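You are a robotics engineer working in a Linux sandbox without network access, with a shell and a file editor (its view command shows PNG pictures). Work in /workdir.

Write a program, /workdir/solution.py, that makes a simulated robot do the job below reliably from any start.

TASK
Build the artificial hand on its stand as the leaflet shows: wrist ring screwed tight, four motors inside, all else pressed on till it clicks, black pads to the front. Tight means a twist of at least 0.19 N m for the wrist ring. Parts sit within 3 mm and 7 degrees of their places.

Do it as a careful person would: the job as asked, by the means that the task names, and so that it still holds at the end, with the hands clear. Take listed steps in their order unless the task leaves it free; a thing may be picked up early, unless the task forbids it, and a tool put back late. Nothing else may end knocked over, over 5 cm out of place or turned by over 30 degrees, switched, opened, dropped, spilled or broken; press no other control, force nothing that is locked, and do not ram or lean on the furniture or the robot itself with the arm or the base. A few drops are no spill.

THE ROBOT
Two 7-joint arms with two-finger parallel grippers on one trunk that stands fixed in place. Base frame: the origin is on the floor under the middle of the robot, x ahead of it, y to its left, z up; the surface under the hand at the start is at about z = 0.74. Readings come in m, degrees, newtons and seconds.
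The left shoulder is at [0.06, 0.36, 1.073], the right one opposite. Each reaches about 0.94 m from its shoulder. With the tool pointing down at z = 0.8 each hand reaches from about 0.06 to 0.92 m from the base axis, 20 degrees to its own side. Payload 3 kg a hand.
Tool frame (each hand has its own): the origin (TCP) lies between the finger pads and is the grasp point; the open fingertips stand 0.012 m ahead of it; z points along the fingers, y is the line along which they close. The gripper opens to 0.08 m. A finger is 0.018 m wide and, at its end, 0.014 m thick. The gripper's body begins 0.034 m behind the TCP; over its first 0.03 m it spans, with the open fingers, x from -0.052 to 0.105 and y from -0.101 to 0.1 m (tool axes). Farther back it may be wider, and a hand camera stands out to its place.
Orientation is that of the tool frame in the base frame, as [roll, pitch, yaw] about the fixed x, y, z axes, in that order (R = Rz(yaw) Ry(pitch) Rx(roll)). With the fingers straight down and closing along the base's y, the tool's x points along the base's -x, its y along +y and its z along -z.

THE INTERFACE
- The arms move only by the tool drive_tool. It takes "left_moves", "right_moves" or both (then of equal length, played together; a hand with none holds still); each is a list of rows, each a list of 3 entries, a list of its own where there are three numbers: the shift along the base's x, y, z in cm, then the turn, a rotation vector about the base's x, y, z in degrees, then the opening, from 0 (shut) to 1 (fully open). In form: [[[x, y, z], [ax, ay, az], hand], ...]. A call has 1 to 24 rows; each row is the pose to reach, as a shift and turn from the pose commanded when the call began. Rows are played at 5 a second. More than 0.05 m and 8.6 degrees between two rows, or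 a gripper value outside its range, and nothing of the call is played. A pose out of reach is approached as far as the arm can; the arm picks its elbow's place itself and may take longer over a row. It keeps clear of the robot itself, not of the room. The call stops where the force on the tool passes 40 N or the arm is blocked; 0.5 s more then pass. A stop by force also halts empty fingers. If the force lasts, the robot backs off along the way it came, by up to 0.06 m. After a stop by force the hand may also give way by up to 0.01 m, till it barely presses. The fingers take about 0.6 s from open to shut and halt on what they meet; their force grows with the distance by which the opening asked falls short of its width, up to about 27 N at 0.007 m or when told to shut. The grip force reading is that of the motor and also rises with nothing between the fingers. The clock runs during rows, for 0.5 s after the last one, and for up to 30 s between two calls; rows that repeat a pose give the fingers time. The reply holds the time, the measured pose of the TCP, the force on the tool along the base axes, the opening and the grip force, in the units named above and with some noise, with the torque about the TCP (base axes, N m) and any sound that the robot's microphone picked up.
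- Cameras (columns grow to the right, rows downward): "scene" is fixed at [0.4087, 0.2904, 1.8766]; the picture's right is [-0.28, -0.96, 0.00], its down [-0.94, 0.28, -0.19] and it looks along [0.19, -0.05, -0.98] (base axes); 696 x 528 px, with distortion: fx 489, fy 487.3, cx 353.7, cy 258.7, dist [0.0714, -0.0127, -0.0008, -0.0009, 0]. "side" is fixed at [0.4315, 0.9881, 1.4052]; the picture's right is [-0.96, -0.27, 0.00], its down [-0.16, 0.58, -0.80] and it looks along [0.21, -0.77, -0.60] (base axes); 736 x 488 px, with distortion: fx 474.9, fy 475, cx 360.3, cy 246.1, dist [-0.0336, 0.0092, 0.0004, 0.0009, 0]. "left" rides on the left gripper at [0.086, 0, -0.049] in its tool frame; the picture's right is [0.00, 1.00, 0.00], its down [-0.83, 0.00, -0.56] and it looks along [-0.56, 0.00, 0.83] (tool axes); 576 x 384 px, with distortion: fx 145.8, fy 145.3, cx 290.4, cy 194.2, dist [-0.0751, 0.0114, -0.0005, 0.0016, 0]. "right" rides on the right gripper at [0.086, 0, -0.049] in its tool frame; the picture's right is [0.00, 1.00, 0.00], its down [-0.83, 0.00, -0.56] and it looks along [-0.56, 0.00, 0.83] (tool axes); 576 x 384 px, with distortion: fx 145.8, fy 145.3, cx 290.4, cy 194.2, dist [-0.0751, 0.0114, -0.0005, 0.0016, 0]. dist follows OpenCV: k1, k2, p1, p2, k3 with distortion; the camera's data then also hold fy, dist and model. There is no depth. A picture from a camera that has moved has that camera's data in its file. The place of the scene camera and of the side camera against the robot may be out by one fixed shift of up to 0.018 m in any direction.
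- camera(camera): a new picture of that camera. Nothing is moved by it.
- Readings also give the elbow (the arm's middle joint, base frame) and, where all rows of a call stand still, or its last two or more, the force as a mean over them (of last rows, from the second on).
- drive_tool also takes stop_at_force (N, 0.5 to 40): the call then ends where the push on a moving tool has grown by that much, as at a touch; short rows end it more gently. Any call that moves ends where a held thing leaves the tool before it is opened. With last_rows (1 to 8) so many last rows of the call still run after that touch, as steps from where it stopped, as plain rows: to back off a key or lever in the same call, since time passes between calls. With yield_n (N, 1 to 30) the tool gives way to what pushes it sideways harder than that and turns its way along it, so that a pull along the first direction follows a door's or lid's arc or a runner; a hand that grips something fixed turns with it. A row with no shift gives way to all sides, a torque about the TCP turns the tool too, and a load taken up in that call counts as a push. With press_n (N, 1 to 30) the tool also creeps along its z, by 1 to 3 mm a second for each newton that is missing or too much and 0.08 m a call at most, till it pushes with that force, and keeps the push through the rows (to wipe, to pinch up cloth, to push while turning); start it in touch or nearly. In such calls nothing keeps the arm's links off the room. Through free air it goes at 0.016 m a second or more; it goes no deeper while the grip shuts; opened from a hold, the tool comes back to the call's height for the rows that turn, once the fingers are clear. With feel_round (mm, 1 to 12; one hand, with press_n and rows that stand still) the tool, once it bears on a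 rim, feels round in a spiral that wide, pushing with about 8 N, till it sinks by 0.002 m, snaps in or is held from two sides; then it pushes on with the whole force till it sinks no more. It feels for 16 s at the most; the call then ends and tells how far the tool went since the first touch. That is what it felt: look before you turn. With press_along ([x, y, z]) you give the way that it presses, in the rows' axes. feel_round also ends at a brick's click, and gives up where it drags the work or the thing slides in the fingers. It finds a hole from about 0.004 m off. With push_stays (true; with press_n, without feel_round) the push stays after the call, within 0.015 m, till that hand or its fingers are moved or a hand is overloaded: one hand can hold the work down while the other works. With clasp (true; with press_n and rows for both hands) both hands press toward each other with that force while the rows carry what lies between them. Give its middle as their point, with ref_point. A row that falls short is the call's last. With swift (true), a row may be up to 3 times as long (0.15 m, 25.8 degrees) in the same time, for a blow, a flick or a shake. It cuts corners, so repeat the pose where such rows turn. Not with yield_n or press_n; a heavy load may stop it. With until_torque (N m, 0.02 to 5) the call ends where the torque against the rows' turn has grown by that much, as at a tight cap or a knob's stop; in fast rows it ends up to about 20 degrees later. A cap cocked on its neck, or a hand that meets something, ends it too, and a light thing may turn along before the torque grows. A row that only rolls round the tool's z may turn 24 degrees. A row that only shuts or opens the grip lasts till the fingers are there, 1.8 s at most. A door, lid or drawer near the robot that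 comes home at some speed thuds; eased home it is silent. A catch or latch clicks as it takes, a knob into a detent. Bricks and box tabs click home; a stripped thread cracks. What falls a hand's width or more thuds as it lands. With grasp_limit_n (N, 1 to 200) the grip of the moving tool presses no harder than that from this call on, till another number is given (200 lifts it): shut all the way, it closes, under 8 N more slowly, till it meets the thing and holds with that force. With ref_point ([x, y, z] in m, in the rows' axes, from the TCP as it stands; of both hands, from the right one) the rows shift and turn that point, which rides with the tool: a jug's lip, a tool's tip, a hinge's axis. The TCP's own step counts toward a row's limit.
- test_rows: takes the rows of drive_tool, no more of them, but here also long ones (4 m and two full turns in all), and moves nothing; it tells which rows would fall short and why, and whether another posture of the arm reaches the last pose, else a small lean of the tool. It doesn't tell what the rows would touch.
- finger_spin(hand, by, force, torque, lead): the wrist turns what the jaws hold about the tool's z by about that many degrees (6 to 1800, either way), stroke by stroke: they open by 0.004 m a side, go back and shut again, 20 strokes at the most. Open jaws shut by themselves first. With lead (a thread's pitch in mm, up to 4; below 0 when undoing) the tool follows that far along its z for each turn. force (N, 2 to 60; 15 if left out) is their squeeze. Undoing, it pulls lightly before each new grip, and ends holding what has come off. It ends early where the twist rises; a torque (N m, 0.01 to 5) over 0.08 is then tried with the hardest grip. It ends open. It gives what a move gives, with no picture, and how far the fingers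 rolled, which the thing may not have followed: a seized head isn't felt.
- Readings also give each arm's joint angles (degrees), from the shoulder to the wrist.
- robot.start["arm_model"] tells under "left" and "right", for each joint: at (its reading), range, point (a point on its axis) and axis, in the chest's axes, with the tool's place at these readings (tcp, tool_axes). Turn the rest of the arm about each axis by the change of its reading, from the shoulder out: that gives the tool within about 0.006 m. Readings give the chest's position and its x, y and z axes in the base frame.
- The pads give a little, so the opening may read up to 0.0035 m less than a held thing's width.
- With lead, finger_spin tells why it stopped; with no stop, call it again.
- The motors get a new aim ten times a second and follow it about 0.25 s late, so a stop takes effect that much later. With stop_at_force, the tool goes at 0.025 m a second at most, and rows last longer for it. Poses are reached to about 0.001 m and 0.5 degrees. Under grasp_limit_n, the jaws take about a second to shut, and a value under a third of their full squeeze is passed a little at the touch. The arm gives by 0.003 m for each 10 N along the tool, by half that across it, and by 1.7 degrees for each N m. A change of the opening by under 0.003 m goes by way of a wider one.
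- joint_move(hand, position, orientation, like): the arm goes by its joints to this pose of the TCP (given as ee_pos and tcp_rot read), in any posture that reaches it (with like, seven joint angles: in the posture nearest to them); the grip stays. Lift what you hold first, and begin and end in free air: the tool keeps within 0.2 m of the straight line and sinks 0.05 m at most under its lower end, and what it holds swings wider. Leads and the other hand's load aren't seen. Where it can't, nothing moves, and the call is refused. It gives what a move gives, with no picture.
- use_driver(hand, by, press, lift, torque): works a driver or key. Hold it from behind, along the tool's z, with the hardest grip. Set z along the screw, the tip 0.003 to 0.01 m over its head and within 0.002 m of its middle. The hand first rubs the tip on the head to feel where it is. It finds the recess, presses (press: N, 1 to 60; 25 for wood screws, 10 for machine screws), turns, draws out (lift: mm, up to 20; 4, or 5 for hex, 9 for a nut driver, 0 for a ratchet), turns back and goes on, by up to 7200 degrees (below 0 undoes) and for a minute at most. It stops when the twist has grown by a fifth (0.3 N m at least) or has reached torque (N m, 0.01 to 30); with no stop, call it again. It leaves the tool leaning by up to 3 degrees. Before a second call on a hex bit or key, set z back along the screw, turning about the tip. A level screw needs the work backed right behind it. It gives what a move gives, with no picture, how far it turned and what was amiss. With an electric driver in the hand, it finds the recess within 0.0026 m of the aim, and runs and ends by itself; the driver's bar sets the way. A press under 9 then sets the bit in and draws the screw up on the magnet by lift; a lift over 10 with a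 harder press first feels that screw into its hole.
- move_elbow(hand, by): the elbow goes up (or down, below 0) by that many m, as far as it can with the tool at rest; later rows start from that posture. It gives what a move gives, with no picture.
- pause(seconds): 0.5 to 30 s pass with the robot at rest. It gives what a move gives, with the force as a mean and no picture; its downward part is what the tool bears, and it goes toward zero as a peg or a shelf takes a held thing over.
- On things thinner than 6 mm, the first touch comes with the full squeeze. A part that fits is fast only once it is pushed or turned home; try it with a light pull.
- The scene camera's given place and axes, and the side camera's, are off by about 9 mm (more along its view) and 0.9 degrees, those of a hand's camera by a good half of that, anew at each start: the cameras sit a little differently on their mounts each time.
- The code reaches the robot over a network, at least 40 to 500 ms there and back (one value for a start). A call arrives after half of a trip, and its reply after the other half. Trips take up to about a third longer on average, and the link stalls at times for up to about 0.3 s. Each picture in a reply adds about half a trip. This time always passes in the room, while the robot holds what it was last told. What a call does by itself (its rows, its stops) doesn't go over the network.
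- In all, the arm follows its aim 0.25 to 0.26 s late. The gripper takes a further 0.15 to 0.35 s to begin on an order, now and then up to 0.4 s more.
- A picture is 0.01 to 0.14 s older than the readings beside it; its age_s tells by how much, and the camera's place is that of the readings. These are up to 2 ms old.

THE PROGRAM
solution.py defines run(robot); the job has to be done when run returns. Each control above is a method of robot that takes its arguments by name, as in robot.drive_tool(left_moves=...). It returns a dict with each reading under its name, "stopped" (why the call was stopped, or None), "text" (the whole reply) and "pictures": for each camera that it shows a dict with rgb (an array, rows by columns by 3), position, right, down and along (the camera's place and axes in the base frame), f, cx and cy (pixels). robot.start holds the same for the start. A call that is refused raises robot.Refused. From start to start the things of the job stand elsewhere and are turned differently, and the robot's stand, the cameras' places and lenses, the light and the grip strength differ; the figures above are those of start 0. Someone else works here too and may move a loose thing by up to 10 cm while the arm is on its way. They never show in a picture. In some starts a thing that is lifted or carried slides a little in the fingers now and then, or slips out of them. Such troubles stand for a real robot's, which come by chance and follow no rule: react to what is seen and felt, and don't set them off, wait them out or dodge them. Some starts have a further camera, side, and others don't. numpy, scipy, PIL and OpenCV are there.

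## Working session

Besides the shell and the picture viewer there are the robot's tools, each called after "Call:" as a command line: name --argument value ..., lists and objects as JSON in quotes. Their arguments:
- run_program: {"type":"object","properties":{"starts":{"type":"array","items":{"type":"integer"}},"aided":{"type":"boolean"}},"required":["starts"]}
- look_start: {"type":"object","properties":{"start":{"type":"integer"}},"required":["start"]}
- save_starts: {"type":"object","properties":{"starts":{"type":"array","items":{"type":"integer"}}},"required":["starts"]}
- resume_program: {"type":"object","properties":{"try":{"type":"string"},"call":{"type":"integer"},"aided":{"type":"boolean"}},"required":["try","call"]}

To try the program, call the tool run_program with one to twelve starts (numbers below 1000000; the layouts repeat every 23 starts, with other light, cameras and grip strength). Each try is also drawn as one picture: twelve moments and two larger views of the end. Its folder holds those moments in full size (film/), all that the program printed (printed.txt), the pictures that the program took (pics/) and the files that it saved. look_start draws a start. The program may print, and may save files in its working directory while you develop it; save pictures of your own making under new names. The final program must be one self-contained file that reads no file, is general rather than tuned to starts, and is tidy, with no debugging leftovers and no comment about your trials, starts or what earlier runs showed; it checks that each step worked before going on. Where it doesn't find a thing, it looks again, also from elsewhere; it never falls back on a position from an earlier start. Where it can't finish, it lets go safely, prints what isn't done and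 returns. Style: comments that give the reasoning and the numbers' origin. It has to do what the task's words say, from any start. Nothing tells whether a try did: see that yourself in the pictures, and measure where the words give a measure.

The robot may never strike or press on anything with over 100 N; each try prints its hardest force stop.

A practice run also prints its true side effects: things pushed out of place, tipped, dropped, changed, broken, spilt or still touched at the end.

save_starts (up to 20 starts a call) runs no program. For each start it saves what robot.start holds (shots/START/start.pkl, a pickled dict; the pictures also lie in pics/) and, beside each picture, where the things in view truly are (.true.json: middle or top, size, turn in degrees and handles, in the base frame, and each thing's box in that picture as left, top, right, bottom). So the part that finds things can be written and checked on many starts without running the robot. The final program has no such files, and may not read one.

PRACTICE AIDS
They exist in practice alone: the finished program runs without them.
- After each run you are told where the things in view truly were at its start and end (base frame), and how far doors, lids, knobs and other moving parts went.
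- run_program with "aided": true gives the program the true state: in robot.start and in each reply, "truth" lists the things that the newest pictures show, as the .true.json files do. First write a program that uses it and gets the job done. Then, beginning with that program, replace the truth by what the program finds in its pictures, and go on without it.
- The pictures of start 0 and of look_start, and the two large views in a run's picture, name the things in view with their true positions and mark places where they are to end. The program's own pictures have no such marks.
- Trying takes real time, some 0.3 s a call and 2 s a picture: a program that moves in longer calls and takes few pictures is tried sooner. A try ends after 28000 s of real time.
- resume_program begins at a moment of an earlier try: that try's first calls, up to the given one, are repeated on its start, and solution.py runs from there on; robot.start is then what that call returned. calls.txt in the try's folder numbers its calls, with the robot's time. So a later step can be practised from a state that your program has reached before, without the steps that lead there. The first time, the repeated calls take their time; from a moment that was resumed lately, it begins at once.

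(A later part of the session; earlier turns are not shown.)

View /workdir/v/m0.png

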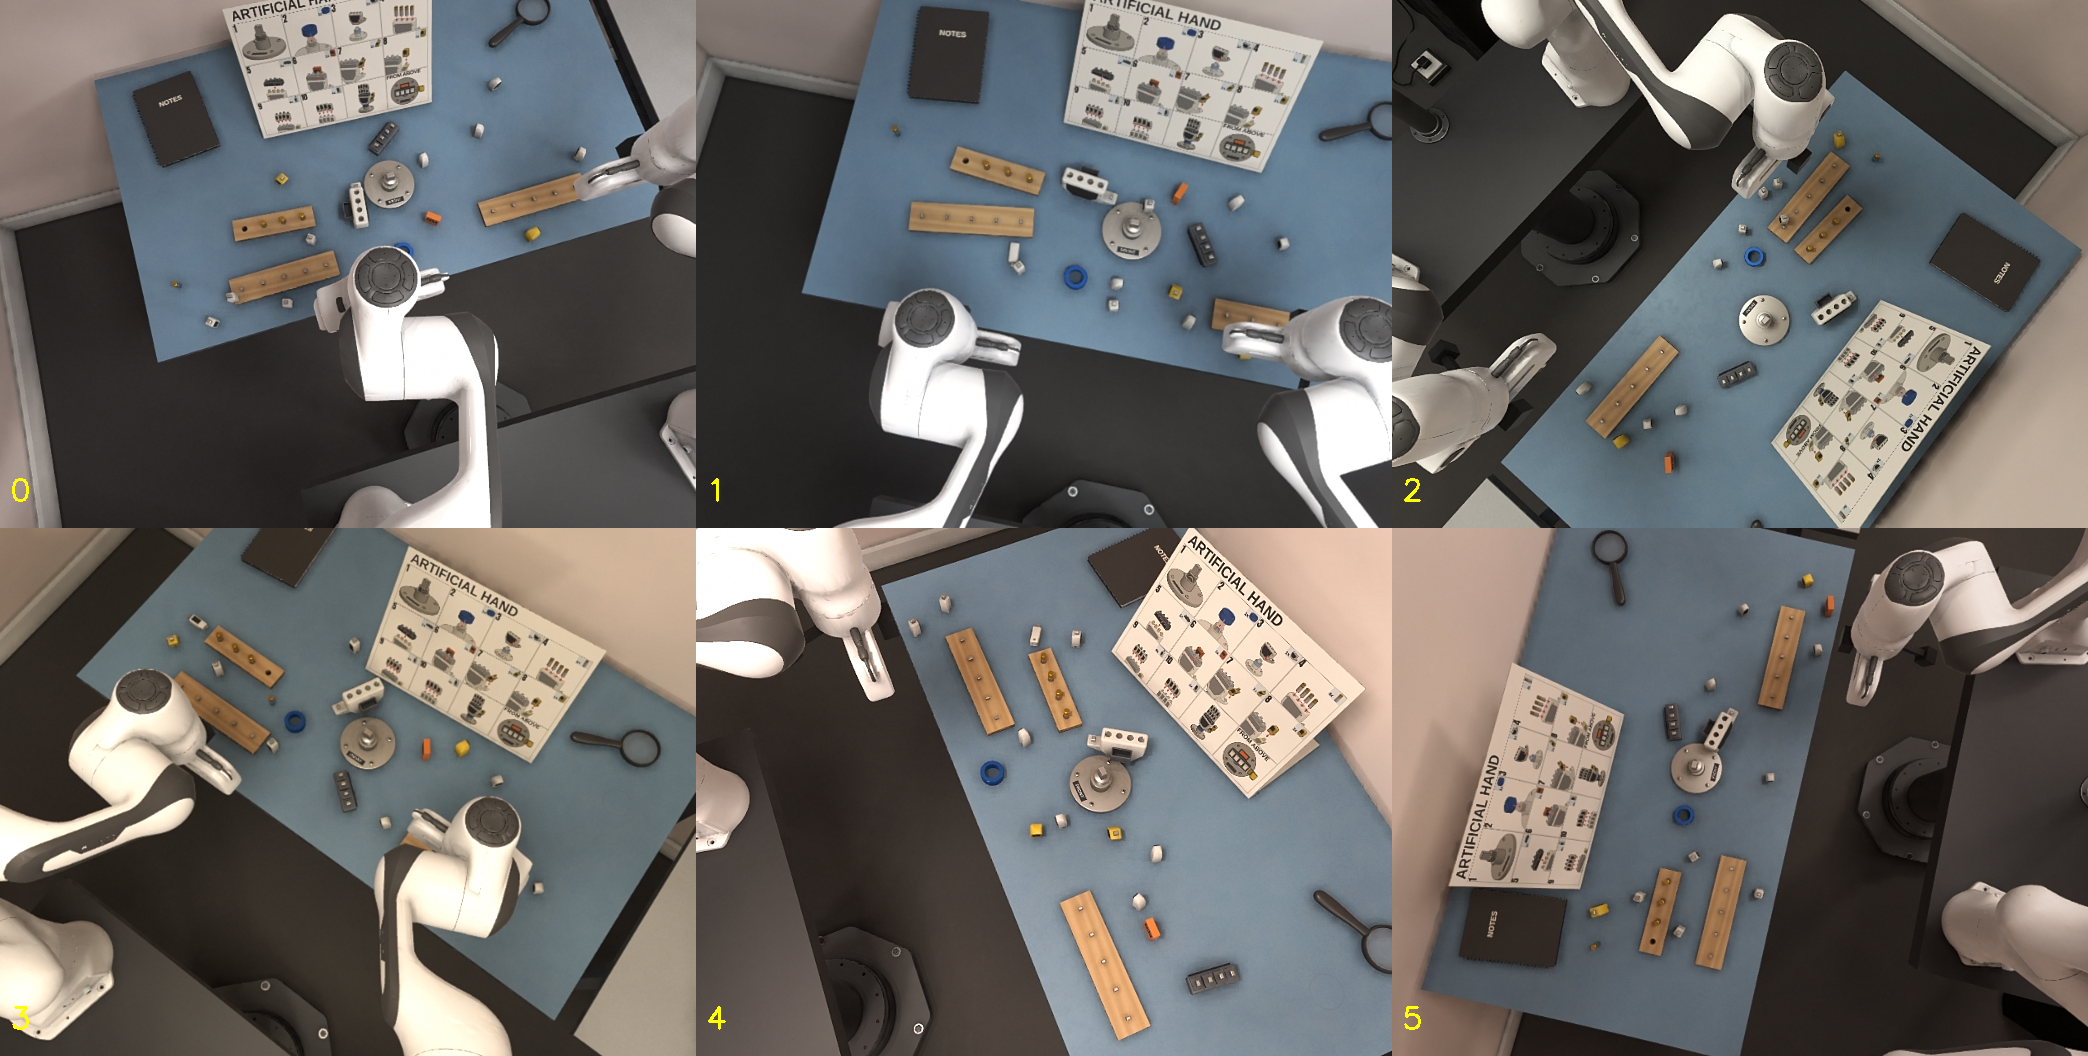

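View /workdir/v/m1.png

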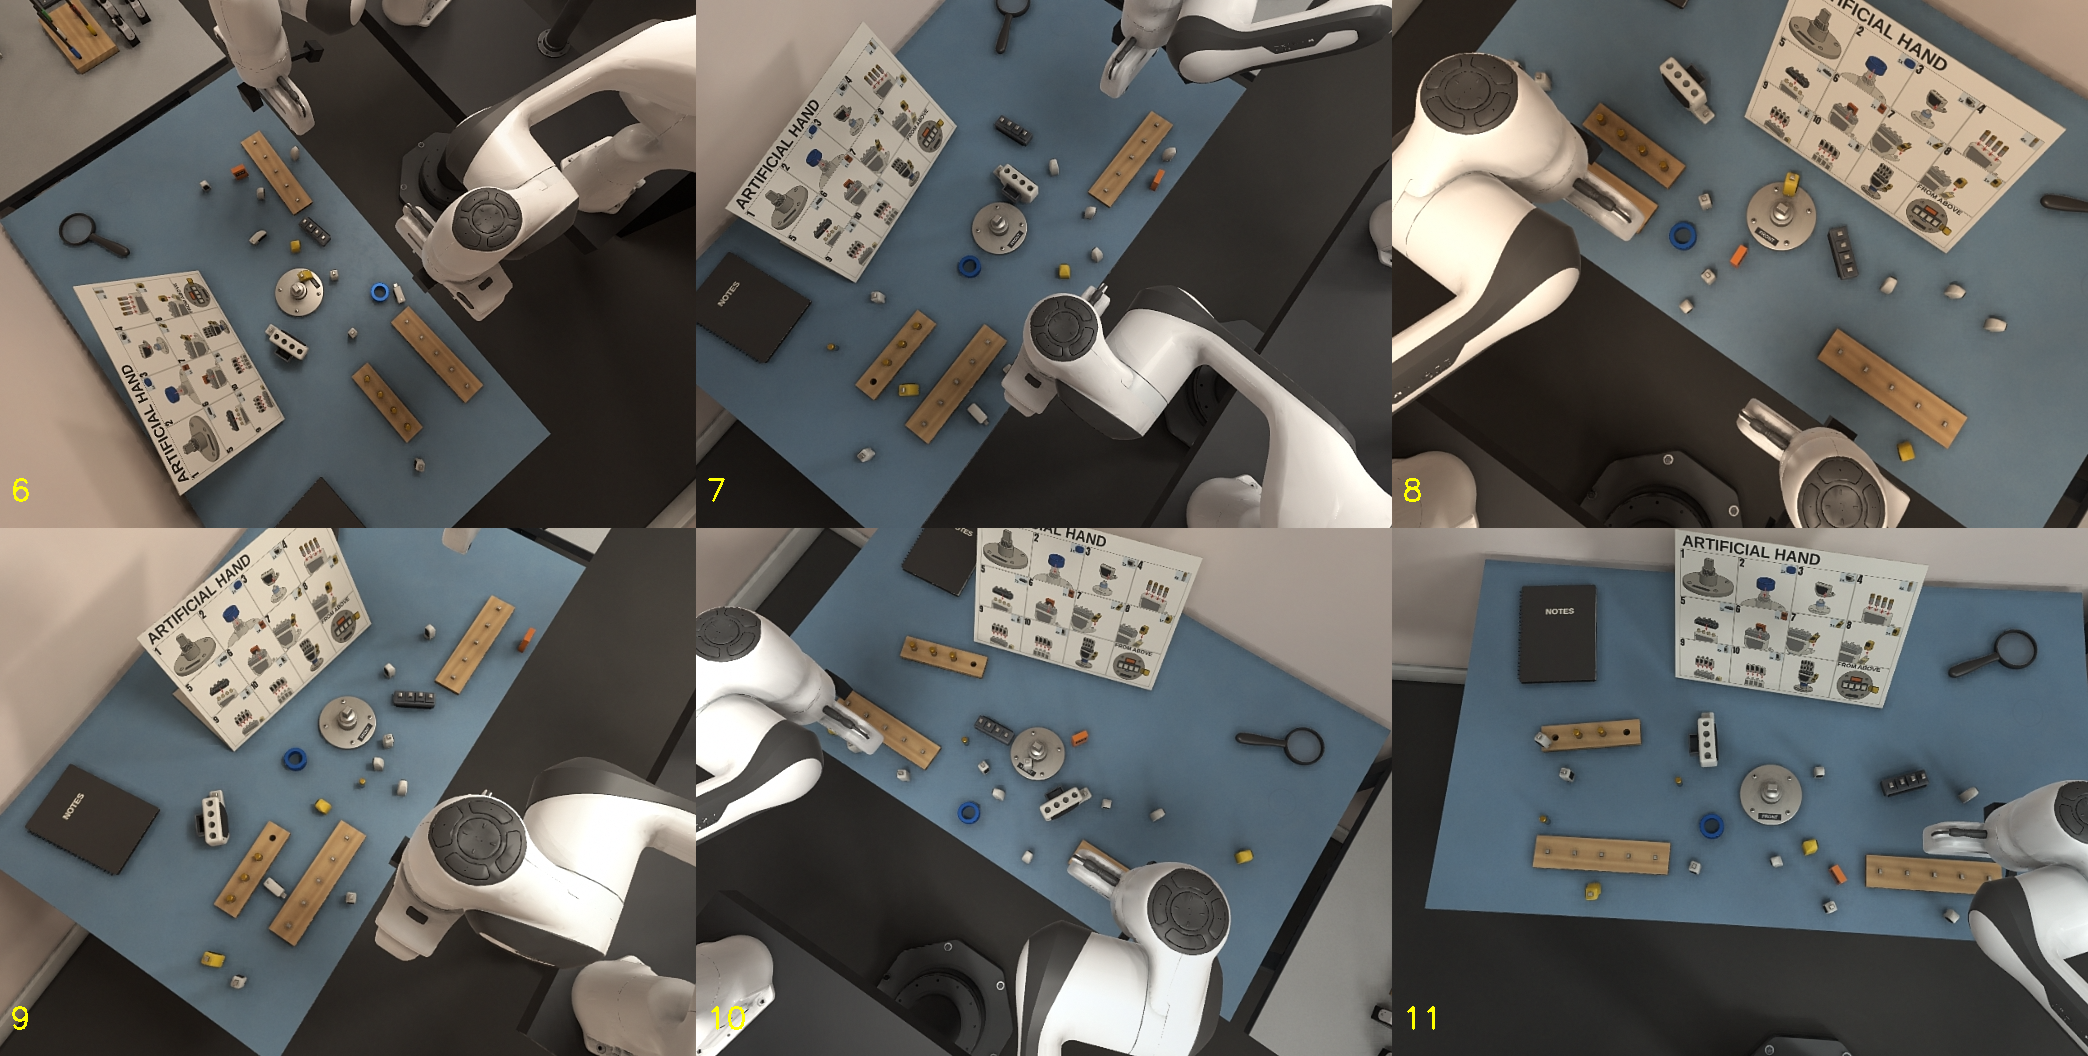

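View /workdir/v/m2.png

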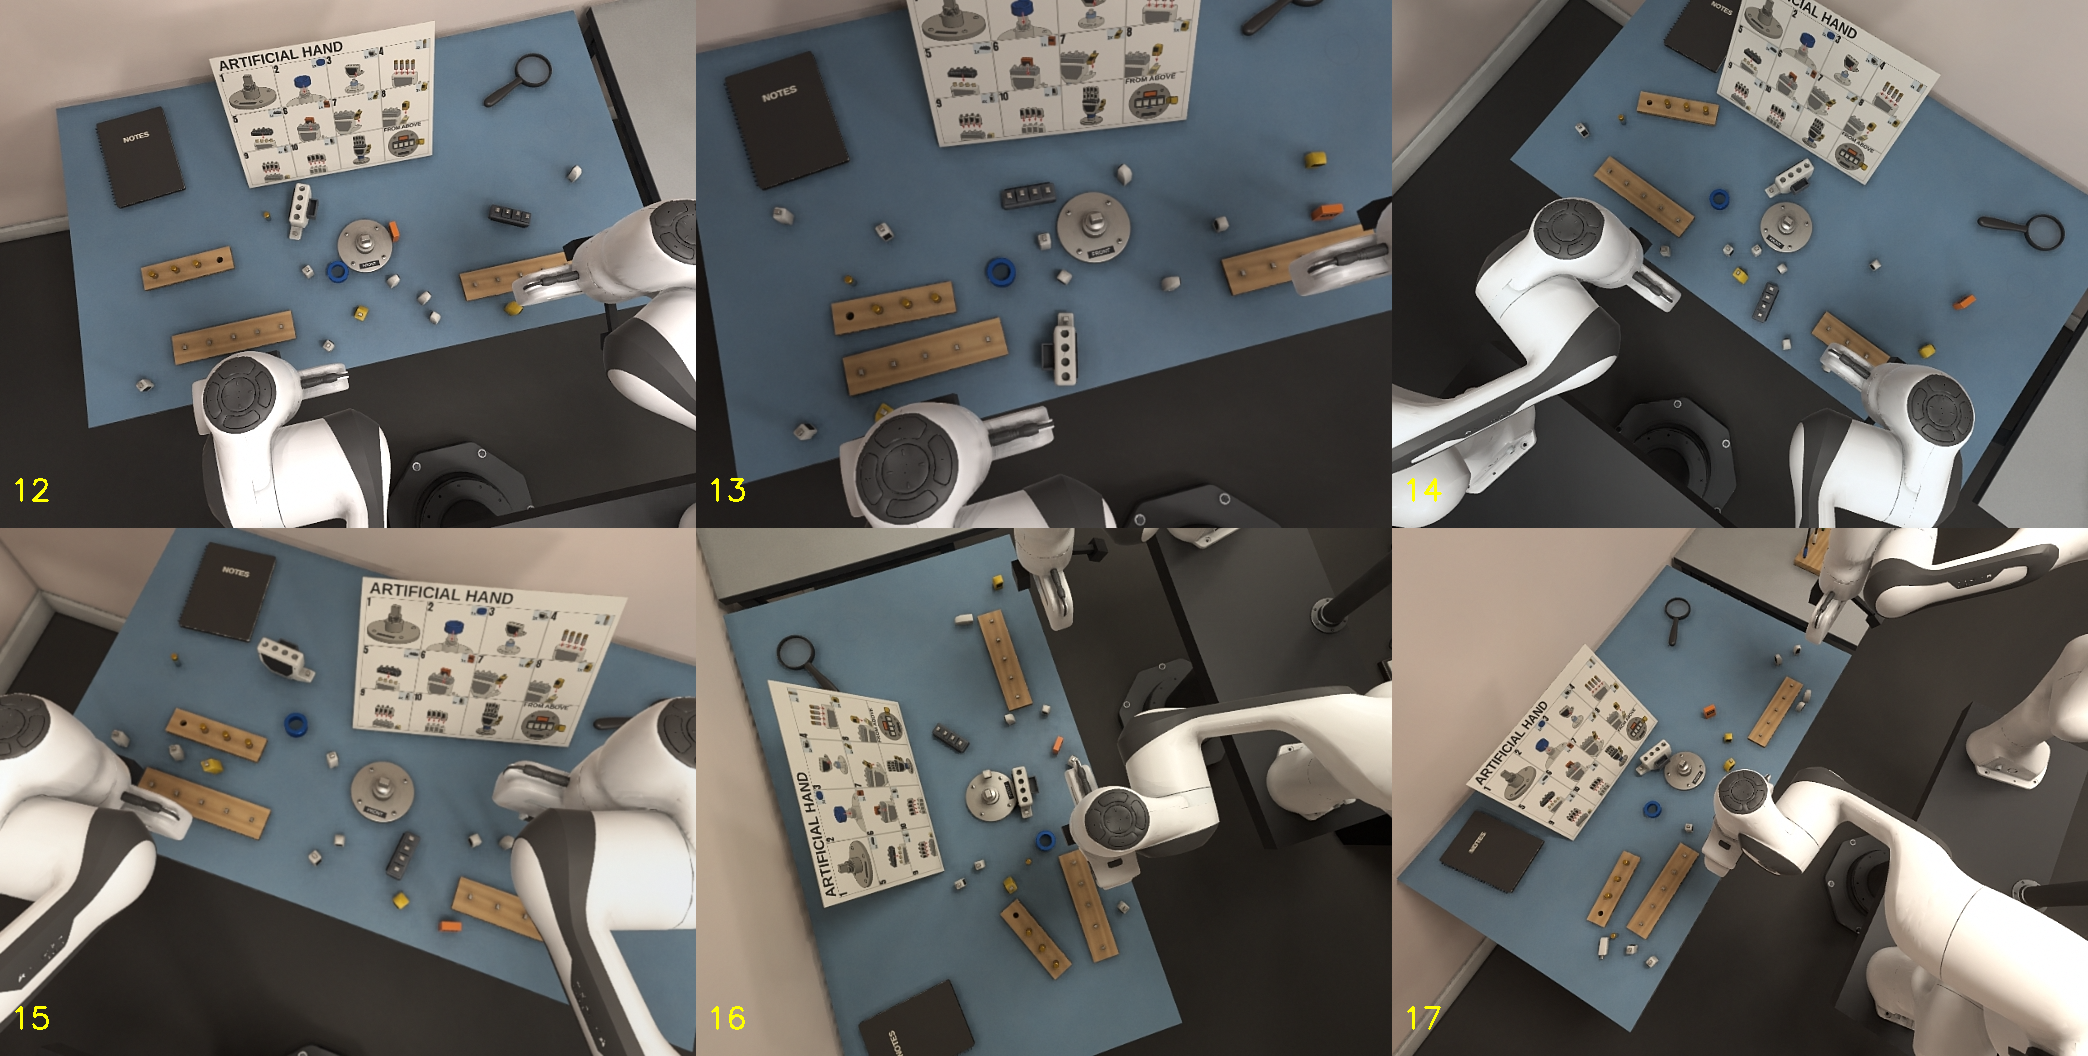

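View /workdir/v/m3.png

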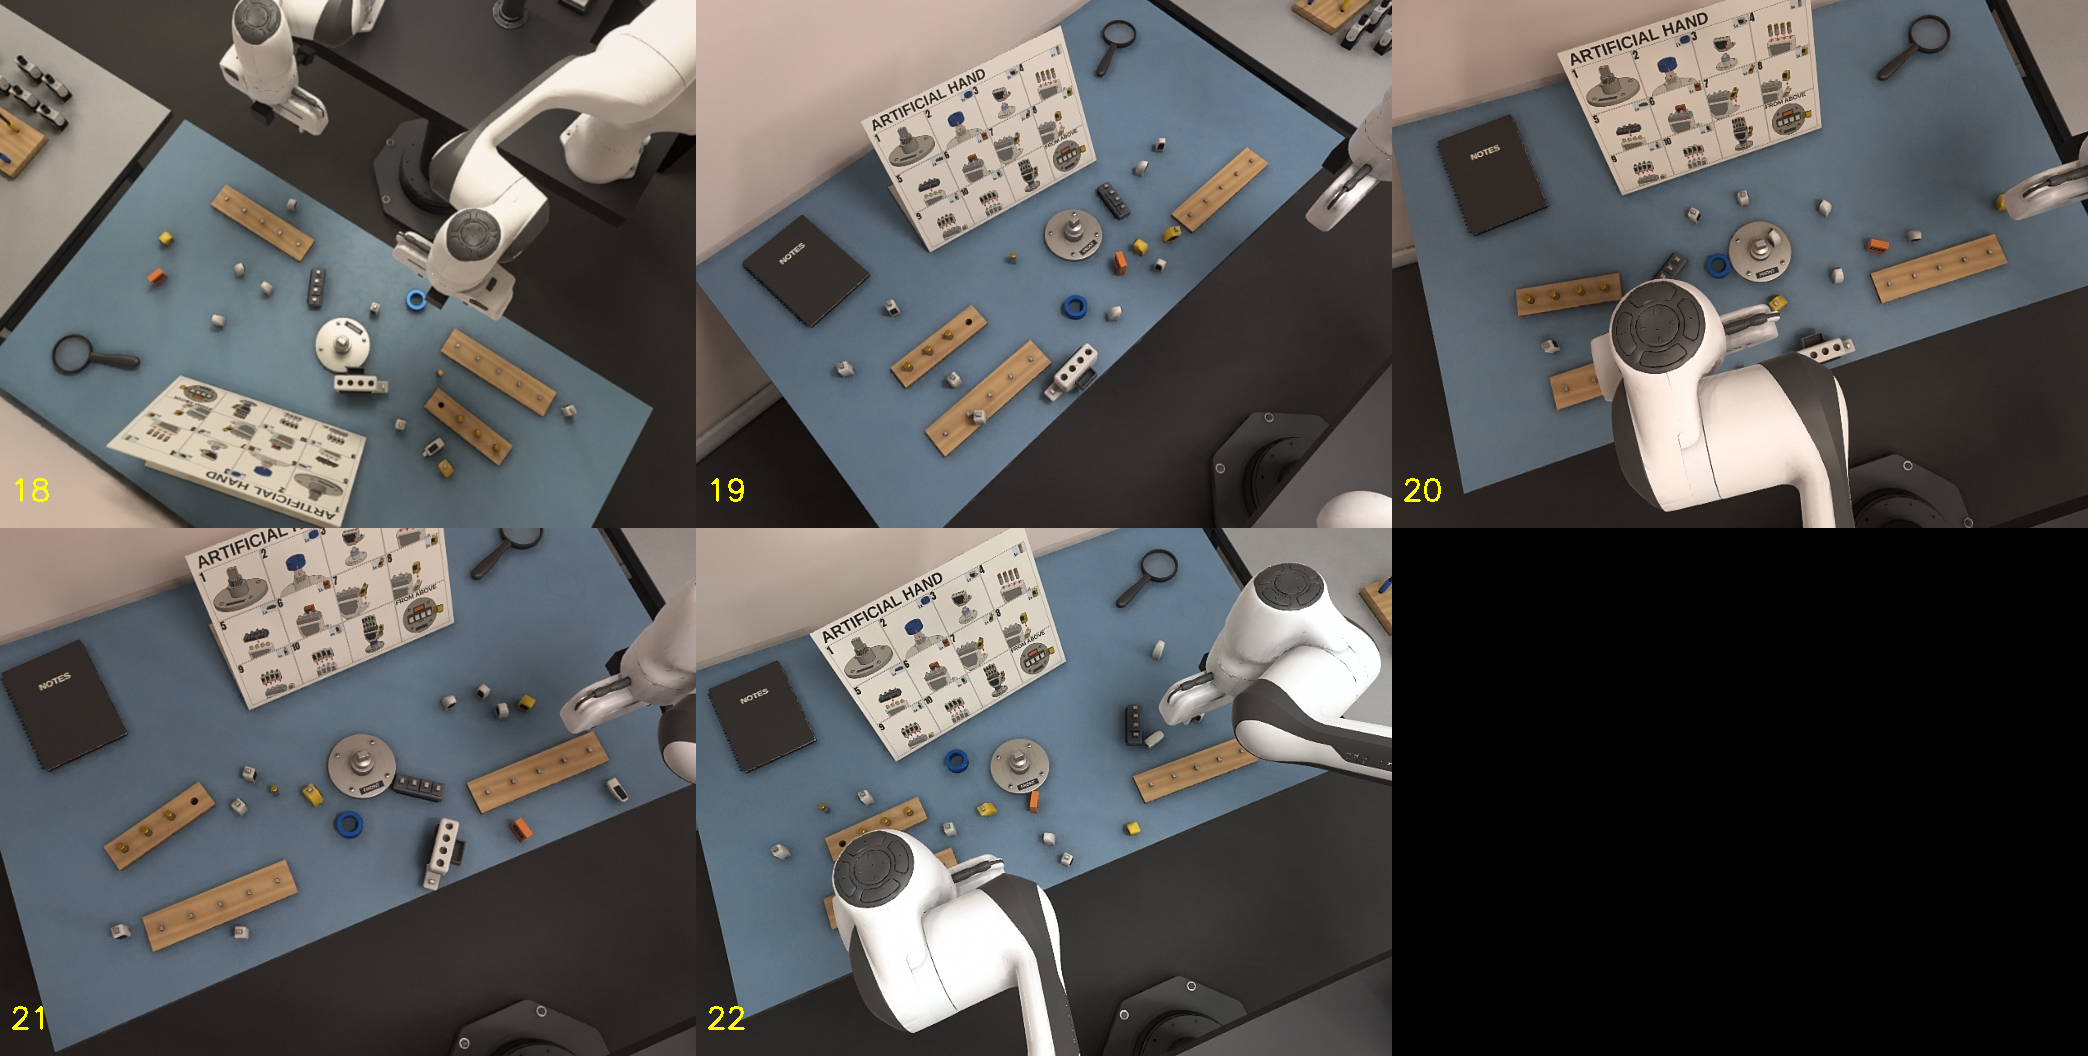

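```bash
cd /workdir; python3 - <<'E'
import json,glob,collections,pickle
import numpy as np
R=collections.defaultdict(list)
for s in range(23):
    T={}
    for f in glob.glob(f'/workdir/shots/{s}/pics/*.true.json'):
        for t in json.load(open(f))['things']:
            T[(t['name'],tuple(t['centre']))]=t
    d=pickle.load(open(f'shots/{s}/start.pkl','rb'))
    odd=[(t['name'],t['centre'],t['yaw'],t['tilt'],t['foot_top_z']) for t in T.values() if t['tilt']!=0 or (t['foot_top_z'][0]>0.743)]
    print(s,len(T),'side' in d, d['left_ee_pos'],d['right_ee_pos'],d['chest position'],min(t['foot_top_z'][0] for t in T.values()),d['left']['f'],odd)
    for t in T.values(): R[t['name']].append(t['centre'])
for k,v in R.items():
    v=np.array(v); print(k,len(v),v.min(0),v.max(0))
E
```

```text
Traceback (most recent call last):
  File "<stdin>", line 11, in <module>
KeyError: 'left'
```

```bash
cd /workdir; python3 - <<'E'
import json,glob,collections,pickle
import numpy as np
R=collections.defaultdict(list)
for s in range(23):
    T={}
    for f in glob.glob(f'/workdir/shots/{s}/pics/*.true.json'):
        for t in json.load(open(f))['things']:
            T[(t['name'],tuple(t['centre']))]=t
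    d=pickle.load(open(f'shots/{s}/start.pkl','rb'))
    P=d.get('pictures',d)
    odd=[(t['name'],t['centre'],t['yaw'],t['tilt'],t['foot_top_z']) for t in T.values() if t['tilt']!=0 or (t['foot_top_z'][0]>0.743)]
    print(s,len(T),[k for k in ('scene','side','left','right') if k in P], d['left_ee_pos'],d['right_ee_pos'],d['chest position'],min(t['foot_top_z'][0] for t in T.values()),P['left']['f'],P['right']['f'],'\n     ',odd)
    for t in T.values(): R[t['name']].append(t['centre'])
for k,v in R.items():
    v=np.array(v); print(k,len(v),v.min(0),v.max(0))
print(d.keys())
E
```

```text
0 16 ['scene', 'side', 'left', 'right'] [0.4684, 0.2371, 1.055] [0.5478, -0.2232, 1.0436] [0.0, 0.0001, 1.0731] 0.74 145.8 145.8 
      [('finger link', [0.599, 0.53, 0.775], 177.0, 0, [0.75, 0.8])]
1 16 ['scene', 'side', 'left', 'right'] [0.444, 0.3617, 1.0361] [0.515, -0.1149, 1.1111] [0.0001, -0.0, 1.0731] 0.74 145.8 145.8 
      [('finger link', [0.663, 0.333, 0.75], -86.0, 90, [0.74, 0.76]), ('finger link', [0.809, 0.088, 0.777], -176.0, 0, [0.752, 0.802])]
2 16 ['scene', 'side', 'left', 'right'] [0.5855, 0.3775, 1.0892] [0.5216, -0.1825, 1.1124] [0.0001, 0.0001, 1.0729] 0.74 145.8 145.8 
      [('finger link', [0.641, 0.373, 0.775], -37.0, 0, [0.75, 0.8])]
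3 16 ['scene', 'side', 'left', 'right'] [0.468, 0.3179, 1.0389] [0.5946, -0.1422, 1.0133] [0.0, 0.0, 1.0732] 0.74 145.8 145.8 
      [('finger link', [0.77, 0.646, 0.75], -1.0, 90, [0.74, 0.76])]
4 16 ['scene', 'side', 'left', 'right'] [0.4458, 0.2965, 1.1138] [0.4324, -0.5538, 1.0744] [-0.0001, -0.0001, 1.0731] 0.74 145.8 145.8 
      [('finger link', [0.775, 0.477, 0.749], 33.0, 90, [0.74, 0.758])]
5 16 ['scene', 'side', 'left', 'right'] [0.3189, 0.6907, 1.0199] [0.4798, -0.0716, 1.0426] [-0.0001, -0.0, 1.0731] 0.74 145.8 145.8 
      []
6 16 ['scene', 'side', 'left', 'right'] [0.6017, 0.2976, 1.0877] [0.624, -0.1276, 1.0872] [0.0002, 0.0002, 1.073] 0.74 145.8 145.8 
      [('finger link', [0.622, 0.266, 0.749], -138.0, 90, [0.74, 0.758]), ('fingertip', [0.805, -0.067, 0.749], 5.0, 90, [0.74, 0.758]), ('thumb link', [0.775, 0.091, 0.774], -12.0, 0, [0.752, 0.796])]
7 16 ['scene', 'side', 'left', 'right'] [0.4811, 0.3264, 1.056] [0.6717, -0.1655, 1.032] [0.0, 0.0, 1.0729] 0.74 145.8 145.8 
      [('finger link', [0.549, 0.494, 0.75], -98.0, 90, [0.74, 0.76])]
8 16 ['scene', 'side', 'left', 'right'] [0.5767, 0.3407, 1.108] [0.4803, -0.0676, 1.0297] [-0.0001, -0.0001, 1.073] 0.74 145.8 145.8 
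      [('thumb link', [0.811, 0.175, 0.774], 19.0, 0, [0.752, 0.796])]
9 16 ['scene', 'side', 'left', 'right'] [0.4672, 0.4149, 1.1171] [0.6813, -0.099, 1.1121] [-0.0, -0.0001, 1.0731] 0.74 145.8 145.8 
      [('finger link', [0.685, 0.527, 0.749], 143.0, 90, [0.74, 0.758])]
10 16 ['scene', 'side', 'left', 'right'] [0.5653, 0.3622, 1.041] [0.5778, -0.1741, 1.1079] [0.0001, -0.0002, 1.0729] 0.74 145.8 145.8 
      [('finger link', [0.725, 0.11, 0.777], 35.0, 0, [0.752, 0.802])]
11 16 ['scene', 'side', 'left', 'right'] [0.2997, 0.7047, 1.0148] [0.6386, -0.1454, 1.0082] [-0.0, -0.0001, 1.0732] 0.74 145.8 145.8 
      [('finger link', [0.834, 0.601, 0.777], -118.0, 0, [0.752, 0.802])]
12 16 ['scene', 'side', 'left', 'right'] [0.4893, 0.355, 1.0691] [0.5475, -0.0972, 1.0918] [0.0001, -0.0, 1.0729] 0.74 145.8 145.8 
      []
13 16 ['scene', 'side', 'left', 'right'] [0.4824, 0.359, 1.069] [0.5568, -0.1112, 1.1117] [0.0001, 0.0001, 1.0728] 0.74 145.8 145.8 
      []
14 16 ['scene', 'side', 'left', 'right'] [0.4722, 0.2465, 1.0763] [0.5503, -0.1795, 1.0479] [-0.0001, 0.0001, 1.073] 0.74 145.8 145.8 
      []
15 16 ['scene', 'side', 'left', 'right'] [0.526, 0.4088, 1.0385] [0.6808, -0.1295, 1.1111] [-0.0001, 0.0, 1.0731] 0.74 145.8 145.8 
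      []
16 16 ['scene', 'side', 'left', 'right'] [0.5909, 0.303, 1.0327] [0.5295, -0.1324, 1.0366] [0.0, 0.0001, 1.0729] 0.734 145.8 145.8 
      [('fingertip', [0.752, 0.112, 0.774], 177.0, 0, [0.752, 0.796]), ('fingertip', [0.689, -0.276, 0.749], 81.0, 81, [0.734, 0.764])]
17 16 ['scene', 'side', 'left', 'right'] [0.5463, 0.2907, 1.0331] [0.6137, -0.2167, 1.1006] [-0.0, -0.0001, 1.0732] 0.74 145.8 145.8 
      [('finger link', [0.723, 0.662, 0.75], -151.0, 90, [0.74, 0.76])]
18 16 ['scene', 'side', 'left', 'right'] [0.617, 0.2339, 1.0971] [0.4962, -0.1946, 1.0749] [-0.0001, -0.0001, 1.0731] 0.74 145.8 145.8 
      [('finger link', [0.837, 0.385, 0.75], -111.0, 90, [0.74, 0.76])]
19 16 ['scene', 'side', 'left', 'right'] [0.2768, 0.7196, 1.0841] [0.4087, -0.0384, 1.0827] [0.0, -0.0001, 1.0731] 0.74 145.8 145.8 
      [('finger link', [0.6, 0.545, 0.775], 137.0, 0, [0.75, 0.8])]
20 16 ['scene', 'side', 'left', 'right'] [0.5824, 0.311, 1.1161] [0.6297, -0.2058, 1.0968] [0.0, -0.0, 1.073] 0.74 145.8 145.8 
      [('fingertip', [0.771, 0.13, 0.774], 115.0, 0, [0.752, 0.796])]
21 16 ['scene', 'side', 'left', 'right'] [0.3264, 0.6844, 1.0694] [0.6166, -0.1542, 1.0352] [0.0002, 0.0, 1.073] 0.736 145.8 145.8 
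      [('fingertip', [0.548, -0.232, 0.751], 97.0, 97, [0.736, 0.765])]
22 16 ['scene', 'side', 'left', 'right'] [0.5003, 0.3661, 1.0581] [0.6316, -0.1331, 1.0243] [-0.0, -0.0, 1.0732] 0.734 145.8 145.8 
      [('fingertip', [0.707, -0.118, 0.749], 15.0, 81, [0.734, 0.764])]
finger motor 92 [0.66  0.255 0.757] [0.881 0.646 0.759]
wrist ring 23 [0.569 0.129 0.75 ] [0.832 0.317 0.75 ]
hand palm 23 [0.535 0.005 0.777] [0.948 0.484 0.777]
knuckle bar 23 [ 0.59  -0.297  0.758] [0.879 0.34  0.758]
finger link 92 [0.542 0.043 0.749] [0.927 0.697 0.777]
fingertip 92 [ 0.54  -0.37   0.749] [0.923 0.254 0.774]
thumb link 23 [0.551 0.004 0.762] [0.894 0.692 0.774]
dict_keys(['stopped', 'text', 'time', 'left_ee_pos', 'left_tcp_rot', 'left_ft_force', 'left_torque', 'left_width', 'left_gripper_force', 'left_joint angles', 'left_elbow', 'right_ee_pos', 'right_tcp_rot', 'right_ft_force', 'right_torque', 'right_width', 'right_gripper_force', 'right_joint angles', 'right_elbow', 'chest position', 'chest axes', 'pictures', 'arm_model'])
```

```bash
cd /workdir; cat > solution.py <<'E'
import numpy as np, time, os, sys, pickle
from scipy.spatial.transform import Rotation as Rot
def run(robot):
    print(os.getcwd(), sys.version, os.listdir('.'), os.cpu_count(), os.path.exists('/workdir/shots'))
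    print([a for a in dir(robot) if not a.startswith('_')])
    s=robot.start
    print(s.get('truth'))
    t=time.time()
    r=robot.drive_tool(left_moves=[[[2*i,0,0],[0,0,0],1] for i in range(1,6)])
    print(time.time()-t, r.keys(), r['text'], list(r.get('pictures',{}).keys()))
    t=time.time()
    r=robot.camera(camera='left')
    print(time.time()-t, r.keys(), r['text'], list(r.get('pictures',{}).keys()), r.get('truth'))
    t=time.time()
    r=robot.test_rows(left_moves=[[[40,0,-25],[0,0,0],1]])
    print(time.time()-t, r)
    r=robot.test_rows(left_moves=[[[10,0,-15],[0,0,170],1]])
    print(time.time()-t, r)
    r=robot.test_rows(right_moves=[[[20,34,-10],[0,0,0],1]])
    print(time.time()-t, r)
    t=time.time()
    r=robot.joint_move(hand='left',position=[0.7,0.12,0.95],orientation=[180,0,180])
    print(time.time()-t, r['text'])
    t=time.time()
    r=robot.pause(seconds=5)
    print(time.time()-t, r['text'])
    r=robot.camera(camera='left')
    r=robot.camera(camera='side')
    t=time.time()
    a=np.random.rand(1500,1500); a@a
    print('mm',time.time()-t)
E
python3 -c "
import numpy as np,time
a=np.random.rand(1500,1500);t=time.time(); a@a; print(time.time()-t)"; pip list 2>/dev/null | head -50; which gcc g++ cc clang
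```

```text
0.05350661277770996which: no gcc in (/usr/local/sbin:/usr/local/bin:/usr/sbin:/usr/bin:/sbin:/bin)
which: no g++ in (/usr/local/sbin:/usr/local/bin:/usr/sbin:/usr/bin:/sbin:/bin)
which: no cc in (/usr/local/sbin:/usr/local/bin:/usr/sbin:/usr/bin:/sbin:/bin)
which: no clang in (/usr/local/sbin:/usr/local/bin:/usr/sbin:/usr/bin:/sbin:/bin)
```

Call:
run_program --starts '[0]' --aided true

```text
start 0: the program ran to its end; ended at 12 s after 9 calls; force stops 0; side effects: none; picture: runs/003_start0/film.png
truly, at the start (base frame, m): finger motor middle [0.666, 0.646, 0.757], turned 47.0 degrees; finger motor middle [0.748, 0.421, 0.759], turned -95.0 degrees; finger motor middle [0.743, 0.375, 0.759], turned -95.0 degrees; finger motor middle [0.739, 0.33, 0.759], turned -95.0 degrees; wrist ring middle [0.591, 0.129, 0.75], turned 103.0 degrees; hand palm middle [0.725, 0.206, 0.777], turned -7.0 degrees; knuckle bar middle [0.875, 0.088, 0.758], turned 126.0 degrees; finger link middle [0.68, 0.325, 0.765], turned 144.0 degrees; fingertip middle [0.79, 0.016, 0.762], turned 99.0 degrees; finger link middle [0.554, 0.416, 0.765], turned 73.0 degrees; fingertip middle [0.821, -0.131, 0.762], turned 142.0 degrees; finger link middle [0.599, 0.53, 0.775], turned 177.0 degrees; fingertip middle [0.695, -0.333, 0.762], turned 138.0 degrees; finger link middle [0.559, 0.586, 0.765], turned -44.0 degrees; fingertip middle [0.923, -0.207, 0.762], turned -72.0 degrees; thumb link middle [0.842, 0.352, 0.762], turned -148.0 degrees
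truly, at the end (base frame, m): finger motor middle [0.666, 0.646, 0.757], turned 47.0 degrees; finger motor middle [0.748, 0.421, 0.759], turned -95.0 degrees; finger motor middle [0.743, 0.375, 0.759], turned -95.0 degrees; finger motor middle [0.739, 0.33, 0.759], turned -95.0 degrees; wrist ring middle [0.591, 0.129, 0.75], turned 103.0 degrees; hand palm middle [0.725, 0.206, 0.777], turned -7.0 degrees; knuckle bar middle [0.875, 0.088, 0.758], turned 126.0 degrees; finger link middle [0.68, 0.325, 0.765], turned 144.0 degrees; fingertip middle [0.79, 0.016, 0.762], turned 99.0 degrees; finger link middle [0.554, 0.416, 0.765], turned 73.0 degrees; fingertip middle [0.821, -0.131, 0.762], turned 142.0 degrees; finger link middle [0.599, 0.53, 0.775], turned 177.0 degrees; fingertip middle [0.695, -0.333, 0.762], turned 138.0 degrees; finger link middle [0.559, 0.586, 0.765], turned -44.0 degrees; fingertip middle [0.923, -0.207, 0.762], turned -72.0 degrees; thumb link middle [0.842, 0.352, 0.762], turned -148.0 degrees
: 'finger link', 'centre': [0.554, 0.416, 0.765], 'size': [0.018, 0.02, 0.05], 'yaw': 73.0, 'tilt': 0, 'foot_top_z': [0.74, 0.79]}, {'name': 'fingertip', 'centre': [0.821, -0.131, 0.762], 'size': [0.018, 0.024, 0.044], 'yaw': 142.0, 'tilt': 0, 'foot_top_z': [0.74, 0.784]}, {'name': 'finger link', 'centre': [0.599, 0.53, 0.775], 'size': [0.018, 0.02, 0.05], 'yaw': 177.0, 'tilt': 0, 'foot_top_z': [0.75, 0.8]}, {'name': 'fingertip', 'centre': [0.695, -0.333, 0.762], 'size': [0.018, 0.024, 0.044], 'yaw': 138.0, 'tilt': 0, 'foot_top_z': [0.74, 0.784]}, {'name': 'finger link', 'centre': [0.559, 0.586, 0.765], 'size': [0.018, 0.02, 0.05], 'yaw': -44.0, 'tilt': 0, 'foot_top_z': [0.74, 0.79]}, {'name': 'fingertip', 'centre': [0.923, -0.207, 0.762], 'size':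 [0.018, 0.024, 0.044], 'yaw': -72.0, 'tilt': 0, 'foot_top_z': [0.74, 0.784]}, {'name': 'thumb link', 'centre': [0.842, 0.352, 0.762], 'size': [0.033, 0.023, 0.044], 'yaw': -148.0, 'tilt': 0, 'foot_top_z': [0.74, 0.784]}], 'pictures': {}}
1.4328386783599854 time: 5.3
left_ee_pos: [0.6999, 0.1197, 0.9498]
left_tcp_rot: [179.9, -0.1, -179.9]
left_ft_force: [0.6, 0.5, 0.6]
left_torque: [0.0, -0.04, 0.01]
left_width: 0.08
left_gripper_force: 0.1
left_joint angles: [22.2, 30.5, -2.0, 93.5, 1.2, 56.2, 20.0]
left_elbow: [0.2784, 0.2755, 1.3051]
right_ee_pos: [0.5478, -0.2236, 1.0436]
right_tcp_rot: [-180.0, 0.0, 180.0]
right_ft_force: [-0.8, -0.1, -0.6]
right_torque: [-0.01, -0.01, -0.01]
right_width: 0.0801
right_gripper_force: 0.0
right_joint angles: [10.3, -5.3, 5.3, 129.0, 0.6, 56.3, 15.2]
right_elbow: [0.1125, -0.3425, 1.3973]
chest position: [0.0001, 0.0, 1.0731]
chest axes: [[1.0, -0.0001, 0.0], [0.0001, 1.0, 0.0], [0.0, 0.0, 1.0]]
3.220566749572754 time: 11.1
left_ee_pos: [0.6998, 0.1197, 0.95]
left_tcp_rot: [179.9, -0.1, -179.9]
left_ft_force: [-0.2, 0.0, -1.0]
left_mean force: [-0.02, -0.06, 0.02]
left_torque: [-0.02, -0.03, 0.01]
left_width: 0.08
left_gripper_force: 0.1
left_joint angles: [22.3, 30.5, -2.0, 93.5, 1.2, 56.1, 20.0]
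left_elbow: [0.2753, 0.2725, 1.3069]
right_ee_pos: [0.5478, -0.2231, 1.0436]
right_tcp_rot: [-180.0, 0.0, 180.0]
right_ft_force: [-0.6, 0.4, -0.3]
right_mean force: [0.04, 0.11, 0.02]
right_torque: [0.01, 0.02, -0.02]
right_width: 0.0801
right_gripper_force: 0.1
right_joint angles: [10.3, -5.3, 5.3, 129.0, 0.6, 56.3, 15.2]
right_elbow: [0.1125, -0.3425, 1.3973]
chest position: [0.0, 0.0001, 1.0731]
chest axes: [[1.0, 0.0, 0.0], [0.0, 1.0, 0.0], [0.0, 0.0, 1.0]]
mm 0.10711145401000977
```

```bash
cd /workdir; ls -R runs | head -50; cat runs/003_start0/calls.txt; python3 - <<'E'
import re
t=open('/workdir/runs/003_start0/printed.txt').read()
t=re.sub(r"\[\{'name': 'finger motor.*?\}\]","<TRUTH>",t)
for l in t.split('\n'):
    if l.startswith(('right_','chest','left_')): continue
    print(l[:900])
E
```

```text
runs:
003_start0

runs/003_start0:
calls.txt
film
film.png
pics
printed.txt
solution.py

runs/003_start0/film:
00_0s.png
01_0s.png
02_5s.png
03_5s.png
04_5s.png
05_5s.png
06_11s.png
07_11s.png
08_11s.png
09_11s.png
10_12s.png
11_12s.png

runs/003_start0/pics:
000_left.json
000_left.png
000_right.json
000_right.png
000_scene.json
000_scene.png
000_side.json
000_side.png
002_left.json
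002_left.png
010_left.json
010_left.png
011_side.json
011_side.png
1 1.7 s drive_tool
2 2.0 s camera
3 2.5 s test_rows
4 2.8 s test_rows
5 3.2 s test_rows
6 5.3 s joint_move
7 11.1 s pause
8 11.5 s camera
9 11.9 s camera
/workdir/runs/003_start0 3.13.15 (main, Aug  5 2026, 12:25:43) [GCC 15.3.0] ['.link', 'solution.py', 'printed.txt', 'pics'] 2 True
['Refused', 'start']
<TRUTH>
1.0903313159942627 dict_keys(['stopped', 'text', 'time', 'left_ee_pos', 'left_tcp_rot', 'left_ft_force', 'left_torque', 'left_width', 'left_gripper_force', 'left_joint angles', 'left_elbow', 'right_ee_pos', 'right_tcp_rot', 'right_ft_force', 'right_torque', 'right_width', 'right_gripper_force', 'right_joint angles', 'right_elbow', "left joints allow a turn about the tool's z of", 'chest position', 'chest axes', 'truth', 'pictures']) time: 1.7
left joints allow a turn about the tool's z of: [220.0, -100.0]
1.0995385646820068 dict_keys(['stopped', 'text', 'taken', 'truth', 'pictures']) taken ['left'] <TRUTH>
0.8393888473510742 {'stopped': None, 'text': 'left hand would fall short: row 1 (row 1: the arm is stretched; short by 0.13 m and 0.0 degrees; no clear posture reaches the last pose from here)', 'left hand would fall short': 'row 1 (row 1: the arm is stretched; short by 0.13 m and 0.0 degrees; no clear posture reaches the last pose from here)', 'truth': <TRUTH>, 'pictures': {}}
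1.6486811637878418 {'stopped': None, 'text': 'left hand would fall short: row 1 (row 1: joint 7 at its end (1 is at the shoulder); short by 0.022 m and 21.0 degrees; another posture of the arm reaches the last pose)', 'left hand would fall short': 'row 1 (row 1: joint 7 at its end (1 is at the shoulder); short by 0.022 m and 21.0 degrees; another posture of the arm reaches the last pose)', 'truth': <TRUTH>, 'pictures': {}}
2.214282274246216 {'stopped': None, 'text': 'right hand would fall short: row 1 (row 1: the arm is stretched; short by 0.041 m and 0.0 degrees; no clear posture reaches the last pose from here; it does with the tool turned by [21.0, -21.0, 0.0] degrees about the base axes)', 'right hand would fall short': 'row 1 (row 1: the arm is stretched; short by 0.041 m and 0.0 degrees; no clear posture reaches the last pose from here; it does with the tool turned by [21.0, -21.0, 0.0] degrees about the base axes)', 'truth': <TRUTH>, 'pictures': {}}
1.4328386783599854 time: 5.3
3.220566749572754 time: 11.1
mm 0.10711145401000977
```

```bash
mkdir -p /workdir/dev; cd /workdir; cat > dev/lib.py <<'E'
import numpy as np, pickle, cv2
from scipy.spatial.transform import Rotation as Rot
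def rotv(v): return Rot.from_rotvec(v).as_matrix()
def logr(R): return Rot.from_matrix(R).as_rotvec()
def Rz(d): return rotv([0,0,np.radians(d)])
def Ry(d): return rotv([0,np.radians(d),0])
def Rx(d): return rotv([np.radians(d),0,0])
def T(R=None,p=None):
    M=np.eye(4)
    if R is not None: M[:3,:3]=R
    if p is not None: M[:3,3]=p
    return M
DOWN=np.diag([-1.,1,-1])
CAM=T(np.array([[0,1,0],[-0.827,0,-0.5622],[-0.5622,0,0.827]]).T,[0.086,0,-0.049])
class Kin:
    def __init__(s,m,chest):
        s.q0=np.radians(m['at']); s.lim=np.radians(m['range']); s.P=np.array(m['point'])+chest
        s.A=np.array(m['axis']); s.A/=np.linalg.norm(s.A,axis=1)[:,None]
        u,_,vt=np.linalg.svd(np.array(m['tool_axes']).T)
        s.T0=T(u@vt,np.array(m['tcp'])+chest)
    def fk(s,q):
        M=np.eye(4); P=[];A=[]
        for i in range(7):
            P.append(M[:3,:3]@s.P[i]+M[:3,3]); A.append(M[:3,:3]@s.A[i])
            R=cv2.Rodrigues(s.A[i]*(q[i]-s.q0[i]))[0]
            M=M@T(R,s.P[i]-R@s.P[i])
        return M@s.T0,np.array(P),np.array(A)
    def ik(s,G,q,n=40):
        q=np.array(q,float)
        for _ in range(n):
            M,P,A=s.fk(q)
            e=np.r_[G[:3,3]-M[:3,3],0.3*cv2.Rodrigues(G[:3,:3]@M[:3,:3].T)[0].ravel()]
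            if np.linalg.norm(e)<2e-4: break
            J=np.vstack([np.cross(A,M[:3,3]-P).T,0.3*A.T])
            dq=J.T@np.linalg.solve(J@J.T+1e-4*np.eye(6),e)
            dq*=min(1,0.3/np.abs(dq).max())
            q=np.clip(q+dq,s.lim[:,0]+0.06,s.lim[:,1]-0.06)
        return q,np.linalg.norm(e)
class Bot:
    def __init__(s,robot):
        s.r=robot; s.last=robot.start; s.n=0; s.grip={'left':1,'right':1}
        if 'arm_model' in robot.start:
            s.kin={h:Kin(robot.start['arm_model'][h],np.array(robot.start['chest position'])) for h in s.grip}
        s.shots=[]
    def pose(s,h): return T(Rot.from_euler('xyz',s.last[h+'_tcp_rot'],degrees=True).as_matrix(),s.last[h+'_ee_pos'])
    def q(s,h): return np.radians(s.last[h+'_joint angles'])
    def call(s,name,**k):
        r=getattr(s.r,name)(**k)
        if 'left_ee_pos' in r: s.last=r
        return r
    def path(s,h,Gs,step=0.04,turn=8):
        A=s.pose(h); out=[]
        for G in Gs:
            w=logr(G[:3,:3]@A[:3,:3].T); d=G[:3,3]-A[:3,3]
            n=max(1,int(np.ceil(max(np.linalg.norm(d)/step,np.degrees(np.linalg.norm(w))/turn))))
            out+=[T(rotv(w*i/n)@A[:3,:3],A[:3,3]+d*i/n) for i in range(1,n+1)]
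            A=G
        return out
    def feasible(s,h,Gs):
        q=s.q(h)
        for G in s.path(h,Gs):
            q,e=s.kin[h].ik(G,q)
            if e>1e-3: return False
        return True
    def move(s,h,*Gs,grip=None,step=0.04,turn=8,hold=0,**k):
        if grip is not None: s.grip[h]=grip
        P=s.path(h,Gs,step,turn); P+=[P[-1]]*hold
        A=s.pose(h)
        while P:
            c,P=P[:24],P[24:]
            rows=[[list(100*(G[:3,3]-A[:3,3])),list(np.degrees(logr(G[:3,:3]@A[:3,:3].T))),s.grip[h]] for G in c]
            r=s.call('drive_tool',**{h+'_moves':rows},**k)
            if r['stopped']: print('STOP',r['stopped']); break
            A=c[-1]
        return r
    def shot(s,cam,tag=''):
        r=s.call('camera',camera=cam); p=dict(r['pictures'][cam]); p['cam']=cam; p['tag']=tag
        p['truth']=r.get('truth')
        for h in s.grip: p[h]=s.pose(h); p[h+'_width']=s.last[h+'_width']
        s.shots.append(p); return p
    def save(s,name='shots.pkl'): pickle.dump(s.shots,open(name,'wb'))
    def show(s,h,tag=''):
        L=s.last; print(tag,'t',L['time'],L[h+'_ee_pos'],L[h+'_tcp_rot'],'F',L[h+'_ft_force'],L.get(h+'_mean force',''),'T',L[h+'_torque'],'w',L[h+'_width'],L[h+'_gripper_force'],'stop',L['stopped'],
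            {k:v for k,v in L.items() if not k.startswith(('left_','right_','chest','left joints','right joints')) and k not in('text','time','stopped','truth','pictures','arm_model')})
E
cat > solution.py <<'E'
import sys; sys.path.insert(0,'/workdir/dev')
from lib import *
def run(robot):
    b=Bot(robot)
    # right arm away
    b.move('right',T(DOWN,[0.4,-0.45,1.05]))
    h='left'
    def view(tag,p,az,z,back=0.0,tilt=0):
        # camera stands 0.086+back from p, on the side opposite az
        R=Rz(az)@Ry(-tilt)@DOWN
        c=np.array([p[0],p[1],z+0.049])-Rz(az)@[0.086+back,0,0]
        G=T(R,c-R@CAM[:3,3])
        if not b.feasible(h,[G]): print('skip',tag,az); return
        b.move(h,G,hold=1); b.shot(h,f'{tag} {az}')
    st=(0.765,0.113)
    b.move(h,T(DOWN,[0.65,0.2,0.95])); b.shot(h,'over')
    for az in (-120,-80,-40,0,40,80): view('stand',st,az,0.86,-0.03)
    for az in (40,0,-40): view('stand',st,az,0.88,0.02,20)
    for az in (-120,-80,-40,0,40,80): view('palm',(0.725,0.206),az,0.85,-0.02)
    for y in (0.3,0.23,0.16,0.09):
        for G in (T(Ry(-35)@DOWN,[0.86,y,0.90]),T(Ry(-35)@DOWN,[0.89,y,0.96])):
            if b.feasible(h,[G]): b.move(h,G,hold=1); b.shot(h,'leaflet')
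            else: print('skip leaflet',y)
    b.move(h,T(DOWN,[0.6,0.3,0.9]))
    for az in (-120,-80,-40,0,40,80): view('link',(0.554,0.416),az,0.815,-0.03)
    b.move(h,T(DOWN,[0.45,0.55,1.05])); b.shot('scene'); b.shot('side')
    b.save()
E
```

```text
(no output)
```

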